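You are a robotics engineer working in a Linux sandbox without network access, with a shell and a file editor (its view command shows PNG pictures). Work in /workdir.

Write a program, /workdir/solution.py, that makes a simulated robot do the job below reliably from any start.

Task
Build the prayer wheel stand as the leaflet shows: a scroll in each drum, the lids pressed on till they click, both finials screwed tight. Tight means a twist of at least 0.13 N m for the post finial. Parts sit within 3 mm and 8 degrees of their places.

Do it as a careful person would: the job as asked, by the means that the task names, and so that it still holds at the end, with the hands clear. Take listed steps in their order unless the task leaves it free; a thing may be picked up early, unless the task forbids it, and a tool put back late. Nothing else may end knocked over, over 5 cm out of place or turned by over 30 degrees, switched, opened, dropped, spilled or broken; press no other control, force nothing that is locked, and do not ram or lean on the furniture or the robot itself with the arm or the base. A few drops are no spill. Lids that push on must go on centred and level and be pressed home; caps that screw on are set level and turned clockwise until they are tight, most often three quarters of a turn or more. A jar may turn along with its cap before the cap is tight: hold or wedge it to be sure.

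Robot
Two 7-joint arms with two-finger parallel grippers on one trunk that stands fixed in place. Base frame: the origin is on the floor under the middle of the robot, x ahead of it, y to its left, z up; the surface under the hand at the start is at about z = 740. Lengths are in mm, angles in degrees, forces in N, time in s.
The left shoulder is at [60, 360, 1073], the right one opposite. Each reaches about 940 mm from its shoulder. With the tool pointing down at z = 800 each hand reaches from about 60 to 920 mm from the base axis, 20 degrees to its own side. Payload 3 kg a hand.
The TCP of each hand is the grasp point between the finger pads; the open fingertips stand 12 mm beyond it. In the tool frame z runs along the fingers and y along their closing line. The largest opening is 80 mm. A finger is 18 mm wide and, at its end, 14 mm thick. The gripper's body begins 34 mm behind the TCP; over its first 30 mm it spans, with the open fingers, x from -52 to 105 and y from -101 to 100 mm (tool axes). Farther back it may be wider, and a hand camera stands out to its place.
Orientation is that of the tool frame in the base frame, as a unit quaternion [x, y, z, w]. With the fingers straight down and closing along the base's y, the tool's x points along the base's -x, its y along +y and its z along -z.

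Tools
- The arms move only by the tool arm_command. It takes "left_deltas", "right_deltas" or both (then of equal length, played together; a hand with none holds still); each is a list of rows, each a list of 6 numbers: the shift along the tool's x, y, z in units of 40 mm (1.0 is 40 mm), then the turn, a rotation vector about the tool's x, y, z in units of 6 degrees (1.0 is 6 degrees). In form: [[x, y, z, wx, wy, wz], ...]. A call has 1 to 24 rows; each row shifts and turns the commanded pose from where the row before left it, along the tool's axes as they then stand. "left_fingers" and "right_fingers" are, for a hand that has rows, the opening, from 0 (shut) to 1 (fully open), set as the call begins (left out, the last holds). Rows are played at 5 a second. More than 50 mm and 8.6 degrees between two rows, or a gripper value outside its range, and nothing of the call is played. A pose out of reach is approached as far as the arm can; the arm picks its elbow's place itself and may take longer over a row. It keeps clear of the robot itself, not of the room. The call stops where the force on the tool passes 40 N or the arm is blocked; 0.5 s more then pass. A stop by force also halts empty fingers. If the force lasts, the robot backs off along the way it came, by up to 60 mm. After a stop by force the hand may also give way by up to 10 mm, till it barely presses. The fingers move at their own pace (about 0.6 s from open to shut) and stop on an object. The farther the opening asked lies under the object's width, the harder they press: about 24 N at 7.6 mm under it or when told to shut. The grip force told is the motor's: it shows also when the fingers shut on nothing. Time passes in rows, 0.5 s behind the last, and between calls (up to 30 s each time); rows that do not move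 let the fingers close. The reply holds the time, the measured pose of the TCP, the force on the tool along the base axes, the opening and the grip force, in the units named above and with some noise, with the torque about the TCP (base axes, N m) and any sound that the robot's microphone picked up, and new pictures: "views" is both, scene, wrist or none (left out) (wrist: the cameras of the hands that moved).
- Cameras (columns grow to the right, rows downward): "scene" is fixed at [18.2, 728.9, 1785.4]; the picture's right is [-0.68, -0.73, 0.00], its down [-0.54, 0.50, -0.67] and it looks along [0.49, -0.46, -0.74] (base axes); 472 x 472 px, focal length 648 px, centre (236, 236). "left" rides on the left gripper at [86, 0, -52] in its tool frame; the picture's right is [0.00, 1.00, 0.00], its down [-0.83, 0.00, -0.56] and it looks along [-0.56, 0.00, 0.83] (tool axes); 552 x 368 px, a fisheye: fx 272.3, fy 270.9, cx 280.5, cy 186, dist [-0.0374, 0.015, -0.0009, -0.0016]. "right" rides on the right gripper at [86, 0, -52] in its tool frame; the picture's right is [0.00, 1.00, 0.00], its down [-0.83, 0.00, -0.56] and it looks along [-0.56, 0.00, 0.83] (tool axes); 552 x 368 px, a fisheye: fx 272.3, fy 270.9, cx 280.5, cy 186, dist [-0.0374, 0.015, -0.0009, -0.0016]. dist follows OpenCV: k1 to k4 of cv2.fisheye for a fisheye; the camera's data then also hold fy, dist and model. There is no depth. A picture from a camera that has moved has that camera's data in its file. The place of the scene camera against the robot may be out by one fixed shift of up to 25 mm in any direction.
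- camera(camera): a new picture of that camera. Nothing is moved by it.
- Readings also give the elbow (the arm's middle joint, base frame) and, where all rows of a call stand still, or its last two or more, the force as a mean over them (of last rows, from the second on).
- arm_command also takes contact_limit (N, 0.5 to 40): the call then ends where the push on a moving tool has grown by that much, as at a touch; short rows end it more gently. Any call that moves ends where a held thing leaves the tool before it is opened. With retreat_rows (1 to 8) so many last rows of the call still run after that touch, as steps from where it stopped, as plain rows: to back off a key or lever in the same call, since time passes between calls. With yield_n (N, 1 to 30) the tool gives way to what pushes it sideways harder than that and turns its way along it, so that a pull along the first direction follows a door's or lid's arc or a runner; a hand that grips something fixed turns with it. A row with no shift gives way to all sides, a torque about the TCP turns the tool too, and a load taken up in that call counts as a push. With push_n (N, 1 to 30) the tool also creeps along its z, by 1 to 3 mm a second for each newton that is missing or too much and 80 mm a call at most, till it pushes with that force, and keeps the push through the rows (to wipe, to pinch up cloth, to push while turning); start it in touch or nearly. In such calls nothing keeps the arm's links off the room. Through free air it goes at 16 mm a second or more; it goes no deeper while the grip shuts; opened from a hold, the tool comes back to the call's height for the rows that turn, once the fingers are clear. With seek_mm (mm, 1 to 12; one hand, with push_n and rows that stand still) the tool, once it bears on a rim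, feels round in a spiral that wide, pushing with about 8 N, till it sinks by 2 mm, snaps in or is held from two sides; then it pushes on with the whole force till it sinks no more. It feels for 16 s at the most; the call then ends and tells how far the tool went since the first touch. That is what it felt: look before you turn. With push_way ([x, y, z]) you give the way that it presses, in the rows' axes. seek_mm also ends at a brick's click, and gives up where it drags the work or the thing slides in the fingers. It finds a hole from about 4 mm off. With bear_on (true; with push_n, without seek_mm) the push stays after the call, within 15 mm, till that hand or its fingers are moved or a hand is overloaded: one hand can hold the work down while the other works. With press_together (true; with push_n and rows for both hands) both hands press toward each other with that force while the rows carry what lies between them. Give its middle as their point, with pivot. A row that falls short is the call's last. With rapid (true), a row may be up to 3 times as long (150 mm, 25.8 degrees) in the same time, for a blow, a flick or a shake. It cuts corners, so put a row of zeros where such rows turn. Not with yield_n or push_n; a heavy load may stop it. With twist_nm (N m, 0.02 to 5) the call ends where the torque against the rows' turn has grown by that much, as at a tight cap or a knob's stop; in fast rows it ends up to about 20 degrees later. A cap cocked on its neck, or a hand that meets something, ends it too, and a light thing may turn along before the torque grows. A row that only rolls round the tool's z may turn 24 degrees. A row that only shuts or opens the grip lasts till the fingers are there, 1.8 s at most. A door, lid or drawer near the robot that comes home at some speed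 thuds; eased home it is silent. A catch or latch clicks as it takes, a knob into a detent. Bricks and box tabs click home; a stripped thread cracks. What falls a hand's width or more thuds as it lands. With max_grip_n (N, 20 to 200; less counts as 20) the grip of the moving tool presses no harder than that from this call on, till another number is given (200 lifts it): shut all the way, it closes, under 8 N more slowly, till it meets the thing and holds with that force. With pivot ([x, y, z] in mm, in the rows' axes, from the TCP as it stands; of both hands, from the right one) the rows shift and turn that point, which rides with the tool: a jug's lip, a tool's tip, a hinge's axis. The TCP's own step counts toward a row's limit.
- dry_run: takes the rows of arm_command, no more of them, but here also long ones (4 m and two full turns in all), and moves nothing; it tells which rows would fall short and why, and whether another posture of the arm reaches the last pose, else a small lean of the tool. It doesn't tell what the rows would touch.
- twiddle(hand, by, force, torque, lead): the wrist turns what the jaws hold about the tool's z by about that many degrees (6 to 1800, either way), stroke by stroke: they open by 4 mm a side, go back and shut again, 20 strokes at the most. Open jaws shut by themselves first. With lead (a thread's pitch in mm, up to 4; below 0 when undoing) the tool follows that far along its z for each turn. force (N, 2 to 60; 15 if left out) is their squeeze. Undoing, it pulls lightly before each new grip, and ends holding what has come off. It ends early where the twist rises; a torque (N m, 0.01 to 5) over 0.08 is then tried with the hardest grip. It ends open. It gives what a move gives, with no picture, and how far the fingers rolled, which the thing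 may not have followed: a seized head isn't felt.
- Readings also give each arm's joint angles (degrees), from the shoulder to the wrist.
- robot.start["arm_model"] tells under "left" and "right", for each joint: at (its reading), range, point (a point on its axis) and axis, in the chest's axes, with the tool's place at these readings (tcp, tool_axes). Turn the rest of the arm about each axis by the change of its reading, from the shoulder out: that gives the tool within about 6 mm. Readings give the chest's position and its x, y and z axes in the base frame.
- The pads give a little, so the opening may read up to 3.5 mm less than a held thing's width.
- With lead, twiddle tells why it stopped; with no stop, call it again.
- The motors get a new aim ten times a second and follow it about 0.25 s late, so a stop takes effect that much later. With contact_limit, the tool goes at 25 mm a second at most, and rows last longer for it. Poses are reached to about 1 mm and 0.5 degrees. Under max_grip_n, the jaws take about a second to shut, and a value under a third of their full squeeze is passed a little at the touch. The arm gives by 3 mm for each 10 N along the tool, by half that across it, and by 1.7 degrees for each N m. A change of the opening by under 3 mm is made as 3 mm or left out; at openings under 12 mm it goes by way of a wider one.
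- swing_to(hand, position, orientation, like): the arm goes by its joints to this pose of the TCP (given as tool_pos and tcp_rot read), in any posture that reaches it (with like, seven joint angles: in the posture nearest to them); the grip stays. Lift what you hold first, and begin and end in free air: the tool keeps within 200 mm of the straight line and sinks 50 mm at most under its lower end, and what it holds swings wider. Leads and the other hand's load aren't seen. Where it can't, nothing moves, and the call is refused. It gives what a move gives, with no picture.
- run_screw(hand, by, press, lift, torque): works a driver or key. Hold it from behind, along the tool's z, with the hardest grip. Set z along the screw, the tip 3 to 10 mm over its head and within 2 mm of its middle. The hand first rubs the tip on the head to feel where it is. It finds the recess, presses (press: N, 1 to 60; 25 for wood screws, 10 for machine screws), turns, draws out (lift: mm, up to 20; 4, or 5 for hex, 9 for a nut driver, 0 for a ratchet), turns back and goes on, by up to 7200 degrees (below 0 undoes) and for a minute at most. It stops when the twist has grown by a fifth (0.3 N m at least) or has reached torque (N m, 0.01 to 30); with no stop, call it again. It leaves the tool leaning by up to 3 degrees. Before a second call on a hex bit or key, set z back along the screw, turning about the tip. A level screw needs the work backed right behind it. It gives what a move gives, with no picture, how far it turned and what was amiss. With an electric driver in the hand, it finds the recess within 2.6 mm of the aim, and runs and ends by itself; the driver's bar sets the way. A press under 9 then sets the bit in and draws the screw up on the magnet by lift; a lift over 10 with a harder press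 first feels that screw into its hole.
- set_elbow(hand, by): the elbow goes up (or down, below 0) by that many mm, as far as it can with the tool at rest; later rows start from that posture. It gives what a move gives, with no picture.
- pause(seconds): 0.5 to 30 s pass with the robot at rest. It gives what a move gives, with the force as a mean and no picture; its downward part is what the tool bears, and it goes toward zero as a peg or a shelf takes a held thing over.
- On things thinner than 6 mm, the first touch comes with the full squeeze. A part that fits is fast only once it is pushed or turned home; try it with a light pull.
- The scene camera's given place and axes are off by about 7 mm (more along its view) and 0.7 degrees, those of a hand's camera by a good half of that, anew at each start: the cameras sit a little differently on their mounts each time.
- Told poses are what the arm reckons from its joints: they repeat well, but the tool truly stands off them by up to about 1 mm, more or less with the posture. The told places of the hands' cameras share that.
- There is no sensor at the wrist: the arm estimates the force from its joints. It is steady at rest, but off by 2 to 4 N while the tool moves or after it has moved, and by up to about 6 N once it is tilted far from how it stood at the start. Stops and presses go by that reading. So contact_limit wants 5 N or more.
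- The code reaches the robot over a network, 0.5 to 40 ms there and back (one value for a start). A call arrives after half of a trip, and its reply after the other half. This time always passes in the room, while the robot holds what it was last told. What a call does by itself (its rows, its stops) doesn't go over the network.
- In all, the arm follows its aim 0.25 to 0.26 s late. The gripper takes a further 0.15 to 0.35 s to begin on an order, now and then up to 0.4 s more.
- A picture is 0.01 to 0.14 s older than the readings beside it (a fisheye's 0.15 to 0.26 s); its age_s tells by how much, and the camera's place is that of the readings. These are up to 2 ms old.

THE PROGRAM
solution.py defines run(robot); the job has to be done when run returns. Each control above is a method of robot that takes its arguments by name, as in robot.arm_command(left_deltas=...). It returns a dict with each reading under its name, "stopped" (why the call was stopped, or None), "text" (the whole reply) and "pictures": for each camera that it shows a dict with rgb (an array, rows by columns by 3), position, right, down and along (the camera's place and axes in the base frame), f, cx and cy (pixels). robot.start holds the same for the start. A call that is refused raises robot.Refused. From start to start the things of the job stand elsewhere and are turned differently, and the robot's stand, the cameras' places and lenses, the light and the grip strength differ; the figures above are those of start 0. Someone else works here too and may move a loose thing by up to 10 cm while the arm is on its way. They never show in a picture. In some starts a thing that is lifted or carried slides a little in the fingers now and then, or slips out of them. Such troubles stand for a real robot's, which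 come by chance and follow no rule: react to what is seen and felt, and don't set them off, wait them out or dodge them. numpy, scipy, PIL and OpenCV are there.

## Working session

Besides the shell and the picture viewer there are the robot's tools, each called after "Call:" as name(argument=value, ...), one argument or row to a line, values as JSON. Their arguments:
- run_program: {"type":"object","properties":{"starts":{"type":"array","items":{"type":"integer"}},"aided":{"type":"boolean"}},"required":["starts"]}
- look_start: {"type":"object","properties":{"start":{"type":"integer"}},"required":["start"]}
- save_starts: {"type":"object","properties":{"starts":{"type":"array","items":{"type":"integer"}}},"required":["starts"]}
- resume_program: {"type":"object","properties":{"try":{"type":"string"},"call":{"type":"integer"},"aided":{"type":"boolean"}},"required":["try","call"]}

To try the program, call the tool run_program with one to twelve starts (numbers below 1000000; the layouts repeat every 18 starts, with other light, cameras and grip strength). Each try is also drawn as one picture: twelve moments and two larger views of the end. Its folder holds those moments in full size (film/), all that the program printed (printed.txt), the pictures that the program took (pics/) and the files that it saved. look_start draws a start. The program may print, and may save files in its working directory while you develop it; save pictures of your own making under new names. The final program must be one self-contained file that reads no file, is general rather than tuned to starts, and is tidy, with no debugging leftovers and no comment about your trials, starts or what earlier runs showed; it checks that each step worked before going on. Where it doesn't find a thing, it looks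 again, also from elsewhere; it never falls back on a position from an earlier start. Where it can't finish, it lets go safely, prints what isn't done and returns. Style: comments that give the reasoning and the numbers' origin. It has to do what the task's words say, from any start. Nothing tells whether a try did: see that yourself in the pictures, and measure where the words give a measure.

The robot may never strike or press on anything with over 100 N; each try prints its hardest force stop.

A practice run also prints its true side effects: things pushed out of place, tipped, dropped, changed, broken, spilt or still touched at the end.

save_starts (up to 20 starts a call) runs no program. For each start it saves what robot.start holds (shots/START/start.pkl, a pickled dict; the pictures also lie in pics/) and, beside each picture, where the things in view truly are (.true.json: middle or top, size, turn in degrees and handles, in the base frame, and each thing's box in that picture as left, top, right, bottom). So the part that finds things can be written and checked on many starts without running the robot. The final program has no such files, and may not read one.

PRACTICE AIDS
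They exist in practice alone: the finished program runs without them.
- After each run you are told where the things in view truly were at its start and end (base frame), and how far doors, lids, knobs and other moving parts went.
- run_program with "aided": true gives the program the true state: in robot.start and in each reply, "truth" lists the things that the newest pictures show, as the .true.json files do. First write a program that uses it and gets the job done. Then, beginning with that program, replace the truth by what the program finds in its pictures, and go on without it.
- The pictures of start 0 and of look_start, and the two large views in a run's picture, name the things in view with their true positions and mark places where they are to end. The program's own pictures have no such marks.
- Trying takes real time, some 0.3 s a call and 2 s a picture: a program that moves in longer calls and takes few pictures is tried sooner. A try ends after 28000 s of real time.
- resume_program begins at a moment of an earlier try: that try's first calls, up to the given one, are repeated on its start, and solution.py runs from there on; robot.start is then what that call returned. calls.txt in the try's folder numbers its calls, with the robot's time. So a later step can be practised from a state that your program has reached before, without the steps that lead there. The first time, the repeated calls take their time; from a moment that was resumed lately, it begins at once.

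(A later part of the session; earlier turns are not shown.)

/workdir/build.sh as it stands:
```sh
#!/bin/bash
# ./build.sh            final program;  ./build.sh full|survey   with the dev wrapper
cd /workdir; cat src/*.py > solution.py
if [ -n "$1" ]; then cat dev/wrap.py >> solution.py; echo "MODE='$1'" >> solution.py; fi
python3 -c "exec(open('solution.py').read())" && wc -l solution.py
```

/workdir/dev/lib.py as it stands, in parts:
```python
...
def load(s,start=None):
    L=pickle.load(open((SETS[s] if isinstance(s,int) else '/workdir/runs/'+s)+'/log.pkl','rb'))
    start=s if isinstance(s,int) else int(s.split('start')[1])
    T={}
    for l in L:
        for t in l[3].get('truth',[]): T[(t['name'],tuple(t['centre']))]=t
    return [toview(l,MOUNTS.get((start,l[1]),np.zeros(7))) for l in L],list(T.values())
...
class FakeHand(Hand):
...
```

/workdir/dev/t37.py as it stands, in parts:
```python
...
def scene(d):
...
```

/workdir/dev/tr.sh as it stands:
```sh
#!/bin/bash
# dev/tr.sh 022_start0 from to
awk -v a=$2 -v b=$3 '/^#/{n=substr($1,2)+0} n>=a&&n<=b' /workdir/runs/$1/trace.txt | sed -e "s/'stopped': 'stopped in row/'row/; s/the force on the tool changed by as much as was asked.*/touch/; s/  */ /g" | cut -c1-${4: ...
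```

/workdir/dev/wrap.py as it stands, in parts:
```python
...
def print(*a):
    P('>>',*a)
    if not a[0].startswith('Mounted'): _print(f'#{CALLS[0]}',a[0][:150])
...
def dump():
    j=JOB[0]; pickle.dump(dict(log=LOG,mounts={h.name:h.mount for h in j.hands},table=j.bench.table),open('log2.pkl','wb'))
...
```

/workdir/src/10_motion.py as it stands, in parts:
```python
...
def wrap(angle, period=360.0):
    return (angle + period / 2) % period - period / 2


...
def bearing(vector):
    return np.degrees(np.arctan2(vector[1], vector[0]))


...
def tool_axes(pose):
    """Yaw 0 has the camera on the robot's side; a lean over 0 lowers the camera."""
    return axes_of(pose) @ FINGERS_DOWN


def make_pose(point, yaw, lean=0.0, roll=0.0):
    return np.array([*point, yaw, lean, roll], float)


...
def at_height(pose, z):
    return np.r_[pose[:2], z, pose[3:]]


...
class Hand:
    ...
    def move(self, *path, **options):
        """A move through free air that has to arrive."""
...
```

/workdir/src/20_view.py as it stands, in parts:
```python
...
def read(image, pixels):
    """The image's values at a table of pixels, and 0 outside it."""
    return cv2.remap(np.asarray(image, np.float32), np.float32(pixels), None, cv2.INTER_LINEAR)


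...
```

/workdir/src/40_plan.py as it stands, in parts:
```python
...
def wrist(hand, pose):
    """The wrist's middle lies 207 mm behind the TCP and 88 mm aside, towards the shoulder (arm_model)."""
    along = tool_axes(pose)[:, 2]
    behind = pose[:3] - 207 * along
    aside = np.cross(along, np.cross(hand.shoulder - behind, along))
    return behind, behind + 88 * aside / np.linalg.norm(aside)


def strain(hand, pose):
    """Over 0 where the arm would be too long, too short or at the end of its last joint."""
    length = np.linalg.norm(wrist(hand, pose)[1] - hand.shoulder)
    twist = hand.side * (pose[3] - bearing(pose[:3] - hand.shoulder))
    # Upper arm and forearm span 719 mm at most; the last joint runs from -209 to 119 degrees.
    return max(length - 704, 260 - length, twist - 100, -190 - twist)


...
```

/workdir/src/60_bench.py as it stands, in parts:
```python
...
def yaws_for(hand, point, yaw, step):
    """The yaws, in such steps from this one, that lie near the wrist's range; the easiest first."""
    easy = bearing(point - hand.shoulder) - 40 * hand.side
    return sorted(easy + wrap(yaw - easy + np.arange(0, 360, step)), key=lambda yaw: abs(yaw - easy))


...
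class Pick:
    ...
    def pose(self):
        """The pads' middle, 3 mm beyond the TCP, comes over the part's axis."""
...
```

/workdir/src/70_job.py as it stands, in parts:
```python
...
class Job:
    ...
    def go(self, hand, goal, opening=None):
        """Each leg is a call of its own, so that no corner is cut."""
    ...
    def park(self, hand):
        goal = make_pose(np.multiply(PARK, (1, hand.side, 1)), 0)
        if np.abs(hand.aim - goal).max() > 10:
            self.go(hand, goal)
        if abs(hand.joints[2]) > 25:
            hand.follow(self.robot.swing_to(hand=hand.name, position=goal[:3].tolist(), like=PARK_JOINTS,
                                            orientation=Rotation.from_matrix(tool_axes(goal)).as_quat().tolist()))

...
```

```bash
cd /workdir; grep -H "set down.* -[45]0.0 0.0\] as" runs/02[3-8]*/trace.txt | sed 's/runs.//; s/.trace.txt//; s/  */ /g' | cut -c1-75 | paste - - | head -60; dev/tr.sh 027_start11 508 550 | cut -c1-200
```

```text
023_start2:#365 set down [579.6 -0.8 758.6 -120.3 -50.0 0.0] as [580.3 -0.3	023_start2:#416 set down [671.5 2.5 761.3 -119.9 -50.0 0.0] as [669.9 0.3 7
023_start5:#354 set down [609.6 -50.8 758.7 -120.2 -50.0 0.0] as [610.0 -50	024_start13:#416 set down [711.2 2.0 760.2 -120.0 -50.0 0.0] as [710.0 0.7 
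024_start13:#469 set down [650.4 480.8 758.8 61.0 -50.0 0.0] as [649.4 479.	024_start16:#475 set down [718.9 338.0 759.7 60.1 -50.0 0.0] as [720.9 339.
024_start16:#498 set down [718.8 338.0 759.7 60.1 -50.0 0.0] as [720.6 340.	024_start16:#553 set down [690.4 -150.7 758.4 -59.5 -50.0 0.0] as [690.4 -1
024_start3:#461 set down [539.6 -130.8 758.2 -119.9 -50.0 0.0] as [539.1 -1	024_start3:#528 set down [600.8 -200.4 758.2 -29.5 -50.0 0.0] as [599.7 -20
024_start9:#373 set down [549.6 -70.8 758.3 -119.4 -50.0 0.0] as [549.8 -69	024_start9:#441 set down [629.1 -0.0 758.3 180.4 -50.0 0.0] as [630.7 0.2 7
025_start18:#334 set down [589.2 189.6 758.6 -150.4 -50.0 0.0] as [590.2 19	025_start18:#385 set down [710.4 -90.7 758.6 -59.4 -50.0 0.0] as [709.6 -90
025_start19:#396 set down [600.0 19.1 758.6 -90.5 -50.0 0.0] as [600.5 20.4	025_start19:#436 set down [700.4 -10.8 758.6 -59.7 -50.0 0.0] as [699.4 -9.
025_start22:#355 set down [649.2 -29.6 758.0 149.9 -50.0 0.0] as [649.9 -30	025_start22:#410 set down [692.3 -50.0 759.4 180.4 -50.0 0.0] as [689.7 -50
025_start24:#463 set down [549.2 -69.6 758.4 150.5 -50.0 0.0] as [551.1 -70	025_start25:#356 set down [677.9 451.2 756.9 -29.8 -40.0 0.0] as [681.1 449
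025_start25:#497 set down [679.1 -50.0 758.2 180.3 -50.0 0.0] as [680.3 -50	025_start25:#547 set down [680.4 450.8 758.2 60.4 -50.0 0.0] as [679.8 449.
025_start26:#50 set down [750.0 638.1 781.4 -90.0 -40.0 0.0] as [750.0 639.	025_start26:#415 set down [599.2 -19.6 759.2 150.0 -50.0 0.0] as [600.3 -19
025_start26:#457 set down [690.4 -50.8 759.2 -60.5 -50.0 0.0] as [690.1 -49	027_start11:#272 set down [536.0 270.0 767.0 -180.1 -50.0 0.0] as [539.2 27
027_start11:#520 set down [679.2 541.4 761.3 -60.0 -50.0 0.0] as [686.4 538	027_start11:#534 set down [680.6 546.3 765.1 -60.0 -50.0 0.0] as [692.3 531
027_start11:#546 set down [679.3 541.3 761.2 -60.0 -50.0 0.0] as [683.9 545	027_start12:#293 set down [553.3 491.9 767.2 29.8 -50.0 0.0] as [550.5 490.
027_start12:#1026 set down [548.8 619.3 760.2 29.9 -50.0 0.0] as [549.8 619	027_start12:#1045 set down [540.6 473.7 765.0 59.9 -50.0 0.0] as [550.5 489
027_start12:#1170 set down [690.0 498.6 760.8 89.9 -50.0 0.0] as [689.7 500	027_start12:#1184 set down [561.2 620.0 765.0 -0.1 -50.0 0.0] as [580.4 620
027_start12:#1257 set down [720.6 516.3 765.0 -60.1 -50.0 0.0] as [729.9 49	027_start12:#1270 set down [710.0 498.5 761.0 89.9 -50.0 0.0] as [709.6 500
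027_start12:#1300 set down [531.2 480.0 765.0 -0.0 -50.0 0.0] as [549.9 480	027_start12:#1427 set down [690.6 546.3 765.0 -60.1 -50.0 0.0] as [705.5 52
027_start12:#1440 set down [690.0 498.5 761.0 89.9 -50.0 0.0] as [690.2 499	028_start10:#1273 set down [694.6 308.0 770.0 60.2 -50.0 0.0] as [690.5 300
028_start10:#1329 set down [572.0 -201.1 760.1 150.3 -50.0 0.0] as [570.1 -	028_start10:#1398 set down [549.2 -189.6 758.8 150.2 -50.0 0.0] as [549.6 -
028_start10:#1439 set down [552.6 271.5 761.5 -149.2 -50.0 0.0] as [549.7 2	028_start14:#244 set down [550.0 439.3 773.4 -90.2 -50.0 0.0] as [549.5 430
028_start14:#255 set down [546.5 428.0 766.8 -150.2 -50.0 0.0] as [550.8 43	028_start14:#493 set down [578.7 350.7 760.7 -30.2 -50.0 0.0] as [579.8 349
028_start14:#507 set down [563.7 359.5 764.7 -30.2 -50.0 0.0] as [579.7 350	028_start14:#620 set down [718.5 392.6 761.2 -60.3 -50.0 0.0] as [720.2 389
028_start15:#671 set down [620.4 -139.2 758.1 60.7 -50.0 0.0] as [619.6 -14	028_start15:#732 set down [548.5 477.4 760.8 60.7 -50.0 0.0] as [550.2 480.
028_start15:#767 set down [600.0 -0.9 758.1 -89.0 -50.0 0.0] as [600.4 -0.6	028_start17:#279 set down [790.3 390.2 771.0 -150.1 -50.0 0.0] as [795.5 38
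#509 survey: table 740.67 stand [651.4 201.0 740.7 -90.0] leaf [869.0 238.0 1.0 0.0] missing ['scroll'] mounts ['[2.16 0.33 -3.53 -0.42 -0.44 -0.66]', '[-3.25 -4.00 3.17 0.18 -0.10 -0.09]']
#509 near: [] missing ['scroll']
#509 NOT TAKEN op 80.1 miss [78.0 33.5 127.9 -89.6] j [-1 37 -8 90 0 83 -10]
#509 FALLEN scroll ('[560 447 759]', '[-91 90]', np.float64(0.86), -1) truth {((559.0, 446.0, 759.0), 90)} pics 157
#509 take scroll [559.3 427.3 759.4 -90.6 90.3] left [-91 30] t 1032
#512 measure pic 175 ok share 0.90 cov 0.79 d [0.6 -0.9 0.0 -0.1] true-est [-1.1 -0.4 -0.3]
#515 taken op 39.2 miss [-0.1 0.6 -0.7 0.1] j [-41 35 24 126 26 34 -132]
#519 arm_command {'contact_limit': 7} [684.9 541.2 783.7] F [1.6 1.0 2.3] op 39.2 {'row 4 (left hand): the arm was blocked (forearm on something outside); the commanded pose is now th', 'hardest press
#520 set down [679.2 541.4 761.3 -60.0 -50.0 0.0] as [686.4 538.9 740.7 -59.2 0.0]
#520 take scroll [686.4 538.9 740.7 -59.2 0.0] left [-24 0] t 1082
#523 measure pic 176 ok share 0.92 cov 1.00 d [2.9 -0.9 0.0 0.0] 
#523 UPSIDE DOWN pic 176
#523 NOT TAKEN op 53.2 miss [-3.6 0.7 69.1 -0.2] j [-12 37 -5 104 4 40 -43]
#523 take scroll [689.3 538.0 780.7 -24.2 180.0] left [-24 30] t 1087
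#526 measure pic 177 ok share 0.74 cov 0.75 d [-0.2 0.3 0.0 -20.2] 
#529 taken op 38.8 miss [-0.6 -0.1 -0.3 0.2] j [-47 49 30 109 22 18 -93]
#534 set down [680.6 546.3 765.1 -60.0 -50.0 0.0] as [692.3 531.9 760.3 -59.0 90.0]
#534 take scroll [692.3 531.9 760.3 -59.0 90.0] left [-59 30] t 1106
#538 measure pic 178 ok share 0.79 cov 0.48 d [-2.2 -2.8 0.0 -2.2] true-est [-0.5 -1.7 -1.3]
#541 taken op 39.2 miss [-0.7 -0.2 0.4 -0.2] j [-50 50 31 104 14 30 -102]
#545 arm_command {'contact_limit': 7} [683.2 546.4 770.8] F [1.0 0.5 2.1] op 39.2 {'row 6 (left hand): the arm was blocked (forearm on something outside); the commanded pose is now th', 'hardest press
#546 set down [679.3 541.3 761.2 -60.0 -50.0 0.0] as [683.9 545.5 740.7 -59.1 0.0]
#546 take scroll [683.9 545.5 740.7 -59.1 0.0] left [-24 0] t 1127
#549 measure pic 179 ok share 0.88 cov 1.00 d [1.4 -6.4 0.0 0.0] true-est [-1.3 -1.1 -0.7]
```

```bash
cd /workdir; ls shots | head -3; python3 -c "
import pickle,glob
d=pickle.load(open(sorted(glob.glob('shots/*/start.pkl'))[0],'rb'))
import json
print(json.dumps(d['arm_model']['left'])[:2500])"
```

```text
0
1
10
{"at": [13.12, -11.52, 5.18, 132.0, 1.19, 59.54, 17.52], "range": [[-164.0, 164.0], [-99.0, 99.0], [-164.0, 164.0], [6.0, 174.0], [-164.0, 164.0], [-33.0, 179.0], [-209.0, 119.0]], "point": [[60.0, 360.0, 0.0], [60.0, 360.0, 0.0], [-1.5, 374.3, 309.6], [75.3, 348.8, 326.0], [430.0, 234.6, 202.1], [430.0, 234.6, 202.1], [513.8, 208.0, 95.0]], "axis": [[0.0, 0.0, -1.0], [0.227, 0.9739, 0.0], [0.1945, -0.0453, -0.9799], [0.3122, 0.9498, 0.018], [-0.8212, 0.2603, 0.5079], [0.3022, 0.9532, 0.0002], [0.001, -0.0005, 1.0]], "slides": [false, false, false, false, false, false, false], "tcp": [513.7, 208.1, -5.0], "tool_axes": [[-1.0, 0.0012, 0.001], [0.0012, 1.0, 0.0005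], [-0.001, 0.0005, -1.0]]}
```

```bash
cd /workdir
cat > solution.py <<'E'
def run(robot):
    print(robot.start["text"][:1500])
    robot.camera(camera="scene"); robot.camera(camera="right")
E
```

```text
(no output)
```

Call:
resume_program(
  try="028_start17",
  call=278,
  aided=true,
)

```text
start 17: the program ran to its end; ended at 603 s after 2 calls; force stops 0; side effects: pw drum1 is still touched; pw drum2 is still touched; picture: runs/029_start17/film.png
truly, at the start (base frame, mm): shell bearing ring middle [685.0, -282.0, 744.0], turned -97.0 degrees; blue prayer drum middle [730.0, 352.0, 765.0], turned 16.0 degrees; mantra scroll middle [815.0, 142.0, 760.0], turned -13.0 degrees; shell bearing ring middle [507.0, -313.0, 744.0], turned 34.0 degrees; red prayer drum middle [532.0, 466.0, 765.0], turned 62.0 degrees; mantra scroll middle [657.0, 429.0, 760.0], turned 172.0 degrees; shell bearing ring middle [760.0, -286.0, 744.0], turned -160.0 degrees; green prayer drum middle [540.0, 364.0, 765.0], turned 77.0 degrees; mantra scroll middle [759.0, 516.0, 760.0], turned 43.0 degrees; top beam middle [593.0, -78.0, 747.0], turned 83.0 degrees; drum lid middle [827.0, -142.0, 753.0], turned 115.0 degrees; drum lid middle [712.0, -113.0, 753.0], turned 31.0 degrees; drum lid middle [512.0, -124.0, 753.0], turned 178.0 degrees; post finial middle [619.0, -315.0, 753.0], turned 114.0 degrees; post finial middle [667.0, -183.0, 753.0], turned 176.0 degrees; wheel stand base middle [700.0, 100.0, 805.0], turned -90.0 degrees
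truly, at the end (base frame, mm): shell bearing ring middle [701.0, 100.0, 766.0], turned 107.0 degrees; blue prayer drum middle [701.0, 172.0, 796.0], turned -34.0 degrees; mantra scroll middle [815.0, 142.0, 760.0], turned -13.0 degrees; shell bearing ring middle [701.0, 172.0, 766.0], turned -31.0 degrees; red prayer drum middle [802.0, 391.0, 789.0], turned 147.0 degrees; mantra scroll middle [657.0, 429.0, 760.0], turned 172.0 degrees; shell bearing ring middle [700.0, 28.0, 766.0], turned -116.0 degrees; green prayer drum middle [542.0, 365.0, 766.0], turned 78.0 degrees; mantra scroll middle [759.0, 516.0, 760.0], turned 43.0 degrees; top beam middle [593.0, -78.0, 747.0], turned 83.0 degrees; drum lid middle [827.0, -142.0, 753.0], turned 115.0 degrees; drum lid middle [712.0, -113.0, 753.0], turned 31.0 degrees; drum lid middle [512.0, -124.0, 753.0], turned 178.0 degrees; post finial middle [619.0, -315.0, 753.0], turned 114.0 degrees; post finial middle [667.0, -183.0, 753.0], turned 176.0 degrees; leaflet middle [981.0, 147.0, 873.0], turned -98.0 degrees
time: 602.8
left_tool_pos: [795.1, 387.3, 785.5]
left_tcp_rot: [0.874, 0.233, 0.414, -0.105]
left_force: [0.9, 3.2, -0.5]
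left_ft_torque: [-0.19, -0.14, -0.38]
left_opening: 53.1
left_grip_force: 27.2
left_joint angles: [40.4, 69.1, -50.0, 102.5, -14.7, -14.4, -103.9]
left_elbow: [339.9, 204.2, 1136.0]
right_tool_pos: [600.3, -600.2, 980.5]
right_tcp_rot: [-0.001, 1.0, -0.002, -0.001]
right_force: [-0.5, 1.6, -0.6]
right_ft_torque: [-0.36, -0.13, -0.12]
right_opening: 80.0
right_grip_force: 0.1
right_joint angles: [-14.7, 13.2, -9.6, 115.5, 2.5, 51.5, -25.7]
right_elbow: [203.0, -411.9, 1362.0]
left joints allow a turn about the tool's z of: [190.0, -340.0]
the left forearm leant on something, up to 59 N
chest position: [-0.2, -0.2, 1073.0]
chest axes: [[1.0, 0.0, 0.0002], [0.0, 1.0, 0.0002], [-0.0002, -0.0002, 1.0]]
hardest press of base, trunk or arm so far: 58 N
stops so far: 1
stopped in row 6 (left hand): the arm was blocked (forearm on something outside); the commanded pose is now the measured one
```

```bash
cd /workdir; ./build.sh; ls runs/029_start17 runs/029_start17/film runs/029_start17/pics
```

```text
1494 solution.py
runs/029_start17:
calls.txt
film
film.png
pics
printed.txt
solution.py

runs/029_start17/film:
00_0s.png
01_23s.png
02_52s.png
03_94s.png
04_121s.png
05_155s.png
06_194s.png
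07_243s.png
08_339s.png
09_420s.png
10_520s.png
11_603s.png

runs/029_start17/pics:
322_scene.json
322_scene.png
323_right.json
323_right.png
```

View /workdir/runs/029_start17/film.png

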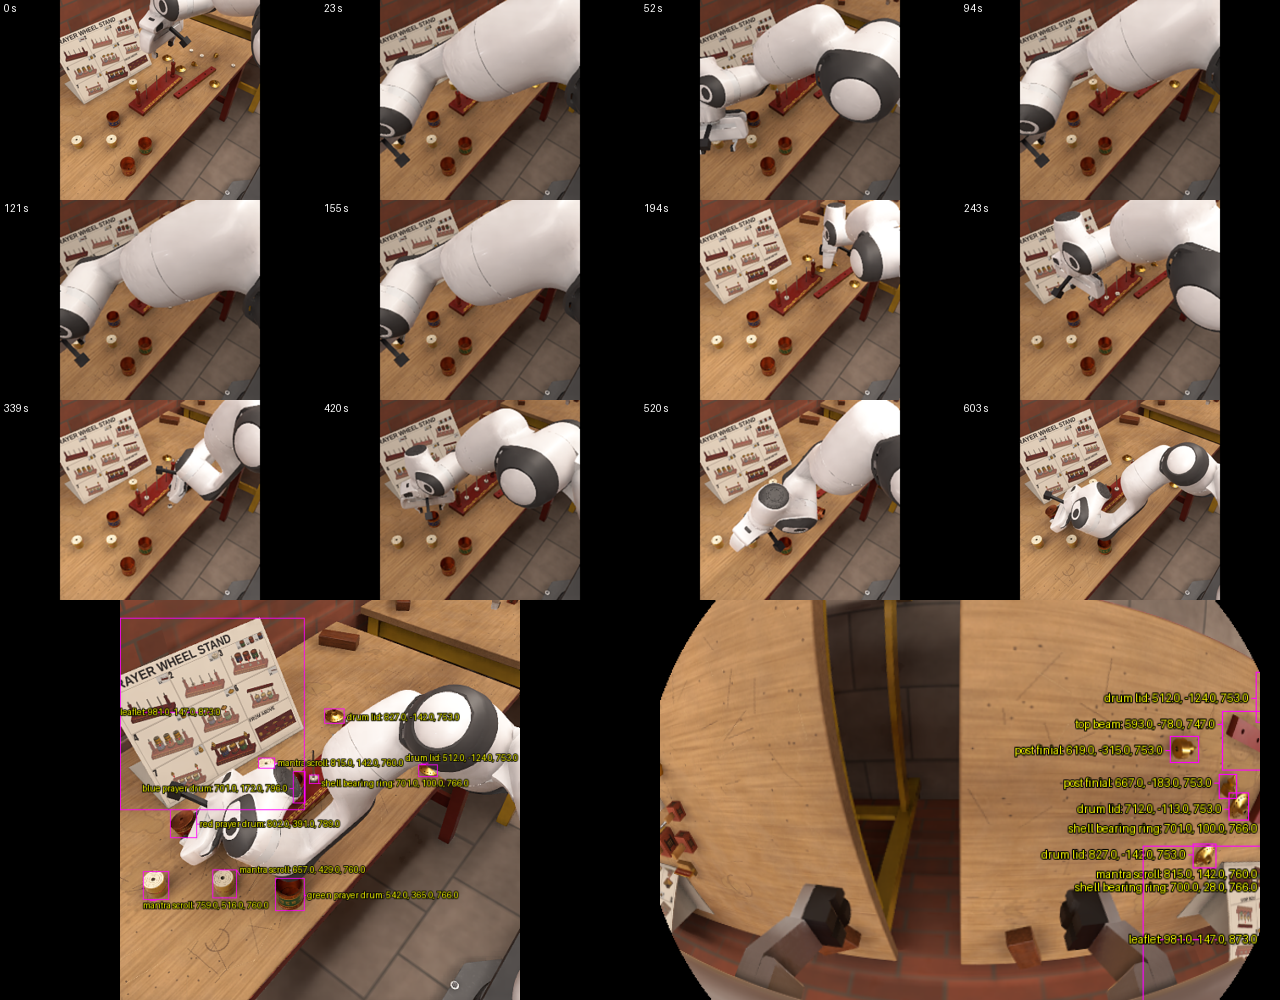

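```bash
cd /workdir; cat src/*.py > solution.py; cat >> solution.py <<'E'

import pickle
def run(robot):
    job=Job(robot); dice=np.random.default_rng(int(robot.start['pictures']['left']['rgb'].sum())); out=[]
    L,R=job.hands
    job.go(L,make_pose((350,640,900),0)); job.go(R,make_pose((700,-20,900),0)); robot.camera(camera='scene')
    job.go(R,make_pose((700,-120,900),90)); robot.camera(camera='scene')
    for hand in job.hands:
        def rnd(lean):
            while True:
                p=np.array([dice.uniform(510,800),dice.uniform(150,620) if hand is L else dice.uniform(-330,50),900])
                y=yaws_for(hand,p,dice.uniform(0,360),360)[0]; q=make_pose(p,y,lean)
                if strain(hand,at_height(q,760))<-8 and strain(hand,q)<-8 and wrist(hand,q)[0][0]<860: return q
        for i in range(14):
            for q in (make_pose((680,hand.side*100+100,900),-90*hand.side),rnd(30),rnd(-50)):
                try:
                    job.park(job.hands[hand is L])
                    if abs(hand.joints[2])>60 and q[4]>=0: job.park(hand)
                    hand.move(q)
                except Trouble as e: print(e,q)
                out.append((hand.name,hand.pose.copy(),hand.joints.copy(),hand.reply[hand.name+'_elbow']))
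    pickle.dump((robot.start['arm_model'],out),open('arm.pkl','wb'))
E
```

```text
(no output)
```

Call:
run_program(
  starts=[0,1],
  aided=true,
)

```text
start 0: the program ran to its end; ended at 384 s after 119 calls; force stops 0; side effects: none; picture: runs/030_start0/film.png
truly, at the start (base frame, mm): shell bearing ring middle [627.0, -77.0, 744.0], turned 99.0 degrees; blue prayer drum middle [709.0, 390.0, 765.0], turned 55.0 degrees; mantra scroll middle [545.0, 516.0, 760.0], turned 3.0 degrees; shell bearing ring middle [710.0, -243.0, 744.0], turned 15.0 degrees; red prayer drum middle [598.0, 441.0, 765.0], turned 6.0 degrees; mantra scroll middle [511.0, 401.0, 760.0], turned -148.0 degrees; shell bearing ring middle [624.0, -29.0, 744.0], turned -44.0 degrees; green prayer drum middle [697.0, 509.0, 765.0], turned 130.0 degrees; mantra scroll middle [818.0, 416.0, 760.0], turned 158.0 degrees; top beam middle [597.0, 211.0, 747.0], turned -98.0 degrees; drum lid middle [802.0, 124.0, 753.0], turned 165.0 degrees; drum lid middle [635.0, -243.0, 753.0], turned 95.0 degrees; drum lid middle [625.0, -162.0, 753.0], turned 113.0 degrees; post finial middle [520.0, 211.0, 753.0], turned -18.0 degrees; post finial middle [703.0, -91.0, 753.0], turned 137.0 degrees; wheel stand base middle [700.0, 150.0, 805.0], turned -90.0 degrees
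truly, at the end (base frame, mm): shell bearing ring middle [627.0, -77.0, 744.0], turned 99.0 degrees; blue prayer drum middle [709.0, 390.0, 765.0], turned 55.0 degrees; mantra scroll middle [545.0, 516.0, 760.0], turned 3.0 degrees; shell bearing ring middle [710.0, -243.0, 744.0], turned 15.0 degrees; red prayer drum middle [598.0, 441.0, 765.0], turned 6.0 degrees; mantra scroll middle [511.0, 401.0, 760.0], turned -148.0 degrees; shell bearing ring middle [624.0, -29.0, 744.0], turned -44.0 degrees; green prayer drum middle [697.0, 509.0, 765.0], turned 130.0 degrees; mantra scroll middle [818.0, 416.0, 760.0], turned 158.0 degrees; top beam middle [597.0, 211.0, 747.0], turned -98.0 degrees; drum lid middle [802.0, 124.0, 753.0], turned 165.0 degrees; drum lid middle [635.0, -243.0, 753.0], turned 95.0 degrees; drum lid middle [625.0, -162.0, 753.0], turned 113.0 degrees; post finial middle [520.0, 211.0, 753.0], turned -18.0 degrees; post finial middle [703.0, -91.0, 753.0], turned 137.0 degrees; wheel stand base middle [700.0, 150.0, 805.0], turned -90.0 degrees

start 1: the program ran to its end; ended at 388 s after 113 calls; force stops 0; side effects: none; picture: runs/030_start1/film.png
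truly, at the start (base frame, mm): shell bearing ring middle [781.0, 358.0, 744.0], turned -9.0 degrees; blue prayer drum middle [551.0, 554.0, 765.0], turned 93.0 degrees; mantra scroll middle [837.0, 485.0, 760.0], turned 58.0 degrees; shell bearing ring middle [805.0, 135.0, 744.0], turned 143.0 degrees; red prayer drum middle [707.0, 620.0, 765.0], turned 154.0 degrees; mantra scroll middle [541.0, 462.0, 760.0], turned 25.0 degrees; shell bearing ring middle [752.0, -76.0, 744.0], turned -15.0 degrees; green prayer drum middle [702.0, 507.0, 765.0], turned 49.0 degrees; mantra scroll middle [881.0, 577.0, 760.0], turned 56.0 degrees; top beam middle [600.0, 223.0, 747.0], turned -88.0 degrees; drum lid middle [678.0, 11.0, 753.0], turned 10.0 degrees; drum lid middle [799.0, 17.0, 753.0], turned 171.0 degrees; drum lid middle [641.0, -168.0, 753.0], turned 64.0 degrees; post finial middle [548.0, -20.0, 753.0], turned 25.0 degrees; post finial middle [753.0, -186.0, 753.0], turned -80.0 degrees; wheel stand base middle [700.0, 250.0, 805.0], turned -90.0 degrees
truly, at the end (base frame, mm): shell bearing ring middle [781.0, 358.0, 744.0], turned -9.0 degrees; blue prayer drum middle [551.0, 554.0, 765.0], turned 93.0 degrees; mantra scroll middle [837.0, 485.0, 760.0], turned 58.0 degrees; shell bearing ring middle [805.0, 135.0, 744.0], turned 143.0 degrees; red prayer drum middle [707.0, 620.0, 765.0], turned 154.0 degrees; mantra scroll middle [541.0, 462.0, 760.0], turned 25.0 degrees; shell bearing ring middle [752.0, -76.0, 744.0], turned -15.0 degrees; green prayer drum middle [702.0, 507.0, 765.0], turned 49.0 degrees; mantra scroll middle [881.0, 577.0, 760.0], turned 56.0 degrees; top beam middle [600.0, 223.0, 747.0], turned -88.0 degrees; drum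 lid middle [678.0, 11.0, 753.0], turned 10.0 degrees; drum lid middle [799.0, 17.0, 753.0], turned 171.0 degrees; drum lid middle [641.0, -168.0, 753.0], turned 64.0 degrees; post finial middle [548.0, -20.0, 753.0], turned 25.0 degrees; post finial middle [753.0, -186.0, 753.0], turned -80.0 degrees; wheel stand base middle [700.0, 250.0, 805.0], turned -90.0 degrees
```

```bash
cd /workdir; ./build.sh; cat > dev/t52.py <<'E'
exec(open('/workdir/dev/lib.py').read())
def fk(M,q):
    P=np.array(M['point'],float)+[0,0,1073]; A=np.array(M['axis'],float); T=np.array(M['tcp'],float)+[0,0,1073]
    for i in range(7):
        R=Rotation.from_rotvec(A[i]*(q[i]-M['at'][i]),degrees=True).as_matrix()
        P[i+1:]=P[i]+(P[i+1:]-P[i])@R.T; A[i+1:]=A[i+1:]@R.T; T=P[i]+R@(T-P[i])
    return P,A,T
if __name__=='__main__':
  for d in sorted(glob.glob('runs/030*')):
    M,out=pickle.load(open(d+'/arm.pkl','rb'))
    for n,p,q,e in out:
        if p[4]>-40: continue
        h=FakeHand(n); P,A,T=fk(M[n],q); b,m=wrist(h,p); al=tool_axes(p)[:,2]
        a0=(m-b)/88; a1=(P[5]-b)/88; dev=np.degrees(np.arctan2(np.cross(a0,a1)@al,a0@a1))
        print(n[0],p[:5].round(),'rel',round(wrap(p[3]-bearing(p[:3]-h.shoulder))),'q',q.round(),'dev',round(dev),'Wz',round(P[5][2]-p[2]),'nom',round(m[2]-p[2]),'lobe-',round((P[5]-80*A[5])[2]-p[2]),'lobe+',round((P[5]+80*A[5])[2]-p[2]),'elbow z',round(e[2]))
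    for lean in (0,30):
        devs=[]
        for n,p,q,e in out:
            if abs(p[4]-lean)>5: continue
            h=FakeHand(n); P,A,T=fk(M[n],q); b,m=wrist(h,p); al=tool_axes(p)[:,2]
            a0=(m-b)/88; a1=(P[5]-b)/88; devs.append(round(np.degrees(np.arctan2(np.cross(a0,a1)@al,a0@a1))))
        print(lean,devs)
  print(M['right']['axis'])
E
python3 dev/t52.py; ls runs/030_start0/pics; python3 -c "
import cv2,glob,numpy as np
f=sorted(glob.glob('runs/030_start0/pics/*scene.png'))[-2:]+['runs/029_start17/pics/322_scene.png']
cv2.imwrite('dev/m.png',np.hstack([cv2.imread(x) for x in f]))"
```

```text
1494 solution.py
l [652. 376. 900. -19. -50.] rel -20 q [ 14.  55. -18.  63.  -2. 111. -22.] dev 2 Wz 196 nom 195 lobe- 174 lobe+ 219 elbow z 1191
l [ 747.  526.  900. -151.  -50.] rel -164 q [ 34.  58. -64. 109. -55. -26. -80.] dev 68 Wz 146 nom 77 lobe- 85 lobe+ 206 elbow z 1213
l [776. 352. 900. -94. -50.] rel -94 q [ 13.  47.  -2.  80. -52.  72. -58.] dev 24 Wz 169 nom 142 lobe- 117 lobe+ 221 elbow z 1229
l [ 644.  483.  900. -145.  -50.] rel -157 q [ -12.   18.   -1.  126. -125.   20.  -38.] dev 95 Wz 185 nom 86 lobe- 147 lobe+ 224 elbow z 1348
l [ 634.  340.  900. -184.  -50.] rel 178 q [ -41.   22.   40.  126. -163.   14.  -32.] dev 151 Wz 191 nom 66 lobe- 159 lobe+ 223 elbow z 1342
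l [533. 346. 900.  20. -50.] rel 21 q [ 36.  41. -46. 102.  31. 103.  -5.] dev -27 Wz 200 nom 196 lobe- 194 lobe+ 206 elbow z 1275
l [728. 528. 900. -90. -50.] rel -104 q [ 38.  52. -52.  99. -17.  44. -78.] dev 10 Wz 147 nom 136 lobe- 87 lobe+ 207 elbow z 1225
l [ 518.  461.  900. -132.  -50.] rel -145 q [ 80.  56. -84. 159. -32. -23. -84.] dev 29 Wz 140 nom 106 lobe- 79 lobe+ 201 elbow z 1245
l [526. 505. 901.  56. -50.] rel 39 q [-24.  30.  -3. 105.  23.  92.  20.] dev -19 Wz 197 nom 186 lobe- 217 lobe+ 176 elbow z 1307
l [ 747.  194.  900. -123.  -50.] rel -109 q [ 15.  39.  10.  94. -69.  62. -57.] dev 34 Wz 169 nom 130 lobe- 117 lobe+ 221 elbow z 1266
l [548. 358. 899. -93. -50.] rel -93 q [ 48.  17. -35. 132. -49.  57. -43.] dev 34 Wz 183 nom 149 lobe- 142 lobe+ 225 elbow z 1354
l [665. 391. 899. -79. -50.] rel -82 q [ 42.  40. -38. 103. -26.  65. -56.] dev 16 Wz 172 nom 154 lobe- 121 lobe+ 222 elbow z 1273
l [652. 207. 899. -52. -50.] rel -38 q [ 39.  56. -26.  66.  -7. 104. -36.] dev 4 Wz 187 nom 184 lobe- 151 lobe+ 223 elbow z 1191
l [522. 303. 900. -71. -50.] rel -64 q [ 52.  23. -32. 123. -27.  73. -37.] dev 21 Wz 187 nom 169 lobe- 151 lobe+ 224 elbow z 1336
r [527. -61. 901. -15. -50.] rel -48 q [ 6. 39. 20. 93. 18. 90. 35.] dev 13 Wz 188 nom 178 lobe- 153 lobe+ 223 elbow z 1270
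r [ 619. -301.  901.  120.  -50.] rel 114 q [-12.  20.  30. 127. -80.  59. -44.] dev -48 Wz 182 nom 131 lobe- 224 lobe+ 139 elbow z 1344
r [604. -42. 900. -18. -50.] rel -48 q [ 0. 57. 32. 68.  8. 98. 45.] dev 4 Wz 181 nom 177 lobe- 137 lobe+ 225 elbow z 1188
r [771. -44. 900. 130. -50.] rel 106 q [ 21.  56.  21.  68. -73.  74. -64.] dev -26 Wz 162 nom 133 lobe- 217 lobe+ 107 elbow z 1187
r [796. -58. 900. 138. -50.] rel 116 q [ 13.  56.  28.  70. -82.  68. -68.] dev -29 Wz 158 nom 125 lobe- 215 lobe+ 101 elbow z 1189
r [ 719. -258.  900.  -71.  -50.] rel -80 q [-29.  50.  36.  84.  21.  72.  61.] dev 12 Wz 166 nom 153 lobe- 112 lobe+ 219 elbow z 1223
r [ 598. -281.  900.   49.  -50.] rel 40 q [  4.  40.  17.  90. -31. 100. -18.] dev -24 Wz 197 nom 183 lobe- 217 lobe+ 178 elbow z 1266
r [591. -51. 900. 153. -50.] rel 123 q [ 16.  25.  24. 120. -85.  53. -50.] dev -49 Wz 177 nom 124 lobe- 224 lobe+ 131 elbow z 1329
r [ 510. -230.  900.  121.  -50.] rel 104 q [ 10.  10.  20. 140. -69.  59. -37.] dev -46 Wz 187 nom 141 lobe- 224 lobe+ 149 elbow z 1372
r [564.  48. 900.  93. -50.] rel 54 q [ 42.  55.  12.  63. -41. 104. -35.] dev -19 Wz 189 nom 173 lobe- 224 lobe+ 154 elbow z 1189
r [ 722. -280.  900.  112.  -50.] rel 105 q [ 14.  34.   4. 101. -64.  61. -53.] dev -35 Wz 172 nom 135 lobe- 222 lobe+ 123 elbow z 1288
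r [526. -45. 900.  21. -50.] rel -13 q [ 21.  48.  14.  73.   0. 108.  14.] dev 0 Wz 198 nom 199 lobe- 184 lobe+ 213 elbow z 1223
r [573. -18. 901. 212. -50.] rel 178 q [   7.   24.   25.  118. -156.   12.  -33.] dev -142 Wz 190 nom 66 lobe- 223 lobe+ 156 elbow z 1329
r [ 553. -221.  900.  129.  -50.] rel 113 q [ 21.  12.   6. 136. -76.  52. -41.] dev -48 Wz 183 nom 133 lobe- 224 lobe+ 143 elbow z 1365
0 [-2, 0, 9, 9, 9, 15, -11, -10, 9, 11, 12, -5, -7, -5, -11, -13, -19, -18, -18, -21, -20, -15, -14, -13, -11, -10, -11, -7]
30 [-29, 14, 9, -16, -14, -28, -44, -11, -16, 8, 26, -19, -39, -32, -8, -15, -20, -36, -13, -16, -22, -13, -30, -25, -18, 1, -13, 9]
l [579. 602. 901. -38. -50.] rel -63 q [  9.  38. -26.  98. -23.  80. -44.] dev 16 Wz 182 nom 167 lobe- 139 lobe+ 224 elbow z 1276
l [557. 261. 900.  48. -50.] rel 60 q [ 28.  31. -33. 109.  46.  92.  22.] dev -33 Wz 195 nom 170 lobe- 218 lobe+ 173 elbow z 1306
l [ 789.  330.  900. -166.  -50.] rel -163 q [  40.   48.  -46.  111.  -26.  -17. -118.] dev 28 Wz 102 nom 77 lobe- 47 lobe+ 156 elbow z 1242
l [ 577.  565.  901. -113.  -50.] rel -134 q [  60.   51.  -71.  143.    2.   -4. -108.] dev -2 Wz 111 nom 113 lobe- 53 lobe+ 169 elbow z 1250
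l [674. 446. 900.  90. -50.] rel 82 q [-25.  36.   5.  98.  45.  74.  46.] dev -27 Wz 180 nom 152 lobe- 225 lobe+ 136 elbow z 1282
l [644. 389. 900.  27. -50.] rel 24 q [-21.  52.  19.  69.   4. 108.  24.] dev -3 Wz 195 nom 193 lobe- 220 lobe+ 170 elbow z 1206
l [ 539.  475.  900. -107.  -50.] rel -121 q [-26.   9.  23. 142. -84.  50. -40.] dev 53 Wz 184 nom 128 lobe- 145 lobe+ 224 elbow z 1374
l [581. 386. 901. -29. -50.] rel -32 q [ -4.  37.  11.  93. -23.  99. -15.] dev 18 Wz 198 nom 190 lobe- 182 lobe+ 215 elbow z 1278
l [534. 405. 900.  92. -50.] rel 86 q [-39.  16.  19. 130.  48.  64.  38.] dev -34 Wz 186 nom 154 lobe- 224 lobe+ 148 elbow z 1355
l [591. 292. 900.  44. -50.] rel 52 q [-18.  34.  17. 100.  22.  86.  34.] dev -16 Wz 189 nom 177 lobe- 223 lobe+ 155 elbow z 1290
l [ 760.  602.  900. -114.  -50.] rel -133 q [-18.  38.   3.  96. -81.  38. -65.] dev 45 Wz 161 nom 110 lobe- 105 lobe+ 217 elbow z 1271
l [ 719.  614.  901. -128.  -50.] rel -149 q [-20.  32.  -1. 106. -97.  24. -60.] dev 65 Wz 167 nom 94 lobe- 114 lobe+ 220 elbow z 1298
l [553. 443. 901. -44. -50.] rel -54 q [-13.  29.  17. 108. -37.  89. -23.] dev 29 Wz 195 nom 175 lobe- 171 lobe+ 219 elbow z 1313
l [ 727.  528.  900. -144.  -50.] rel -159 q [ -34.   31.   20.  110. -115.   23.  -58.] dev 79 Wz 168 nom 83 lobe- 116 lobe+ 220 elbow z 1303
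r [ 551. -156.  900.   27.  -50.] rel 5 q [ 17.  42.   9.  84.  -7. 105.   0.] dev -6 Wz 201 nom 201 lobe- 201 lobe+ 201 elbow z 1254
r [ 522. -220.  900.  -69.  -50.] rel -85 q [ -5.  16.   7. 129.  50.  66.  37.] dev 35 Wz 187 nom 154 lobe- 151 lobe+ 224 elbow z 1354
r [703. -93. 900. 162. -50.] rel 140 q [ 23.  31.   3. 108. -91.  33. -59.] dev -56 Wz 167 nom 105 lobe- 220 lobe+ 114 elbow z 1301
r [ 544. -209.  901.   22.  -50.] rel 4 q [ 19.  37.  -0.  91.  -2. 102.  -3.] dev -2 Wz 200 nom 200 lobe- 203 lobe+ 197 elbow z 1274
r [ 582. -262.  900.  -80.  -50.] rel -91 q [ -3.  20.   0. 122.  55.  66.  40.] dev 37 Wz 185 nom 148 lobe- 145 lobe+ 224 elbow z 1340
r [ 585. -155.  901.   79.  -50.] rel 58 q [ 33.  36.   0.  96. -34.  89. -33.] dev -23 Wz 189 nom 170 lobe- 222 lobe+ 156 elbow z 1281
r [ 514. -102.  900.  -24.  -50.] rel -54 q [  1.  32.  19. 105.  23.  84.  34.] dev 18 Wz 189 nom 175 lobe- 154 lobe+ 223 elbow z 1300
r [ 641. -166.  900.  167.  -50.] rel 149 q [  21.   20.   -2.  124. -110.   25.  -45.] dev -78 Wz 181 nom 96 lobe- 224 lobe+ 137 elbow z 1342
r [699. -52. 900. 200. -50.] rel 175 q [  10.   36.   12.   99. -133.    6.  -52.] dev -116 Wz 175 nom 67 lobe- 223 lobe+ 126 elbow z 1281
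r [ 555. -190.  900.  140.  -50.] rel 121 q [ 25.  12.   4. 137. -83.  46. -42.] dev -53 Wz 182 nom 126 lobe- 224 lobe+ 141 elbow z 1366
r [ 573. -173.  900.  156.  -50.] rel 136 q [  14.   12.   11.  136. -100.   37.  -43.] dev -64 Wz 182 nom 112 lobe- 224 lobe+ 140 elbow z 1364
r [ 603. -292.  901.    2.  -50.] rel -5 q [ 23.  47. -24.  78.  15. 108.  -6.] dev 12 Wz 201 nom 201 lobe- 207 lobe+ 195 elbow z 1232
r [ 795. -130.  900.  145.  -50.] rel 127 q [ 45.  48. -30.  89. -47.  31. -78.] dev -28 Wz 148 nom 116 lobe- 208 lobe+ 88 elbow z 1233
r [ 601. -124.  899.   85.  -50.] rel 61 q [ 45.  39. -12.  91. -30.  86. -40.] dev -19 Wz 185 nom 168 lobe- 224 lobe+ 145 elbow z 1267
0 [1, 1, -6, -12, 8, 12, 20, 17, 13, 19, 16, 14, 13, 16, -8, -10, -11, -9, -7, -9, -7, -13, -7, -7, -8, -10, 2, 2]
30 [-40, 18, -25, -10, 4, -11, 17, 36, 10, 2, 2, -7, -19, -29, -9, 7, -13, -17, 13, -14, 71, -45, 13, 2, 14, -1, 26, 40]
[[0.0, 0.0, 1.0], [-0.4927, 0.8702, 0.0], [-0.043, -0.0243, 0.9988], [-0.5596, 0.8288, -0.0039], [0.6468, 0.4338, -0.6273], [-0.5565, 0.8308, 0.0007], [-0.0011, 0.0001, -1.0]]
000_left.json
000_left.png
000_right.json
000_right.png
000_scene.json
000_scene.png
004_scene.json
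004_scene.png
006_scene.json
006_scene.png
```

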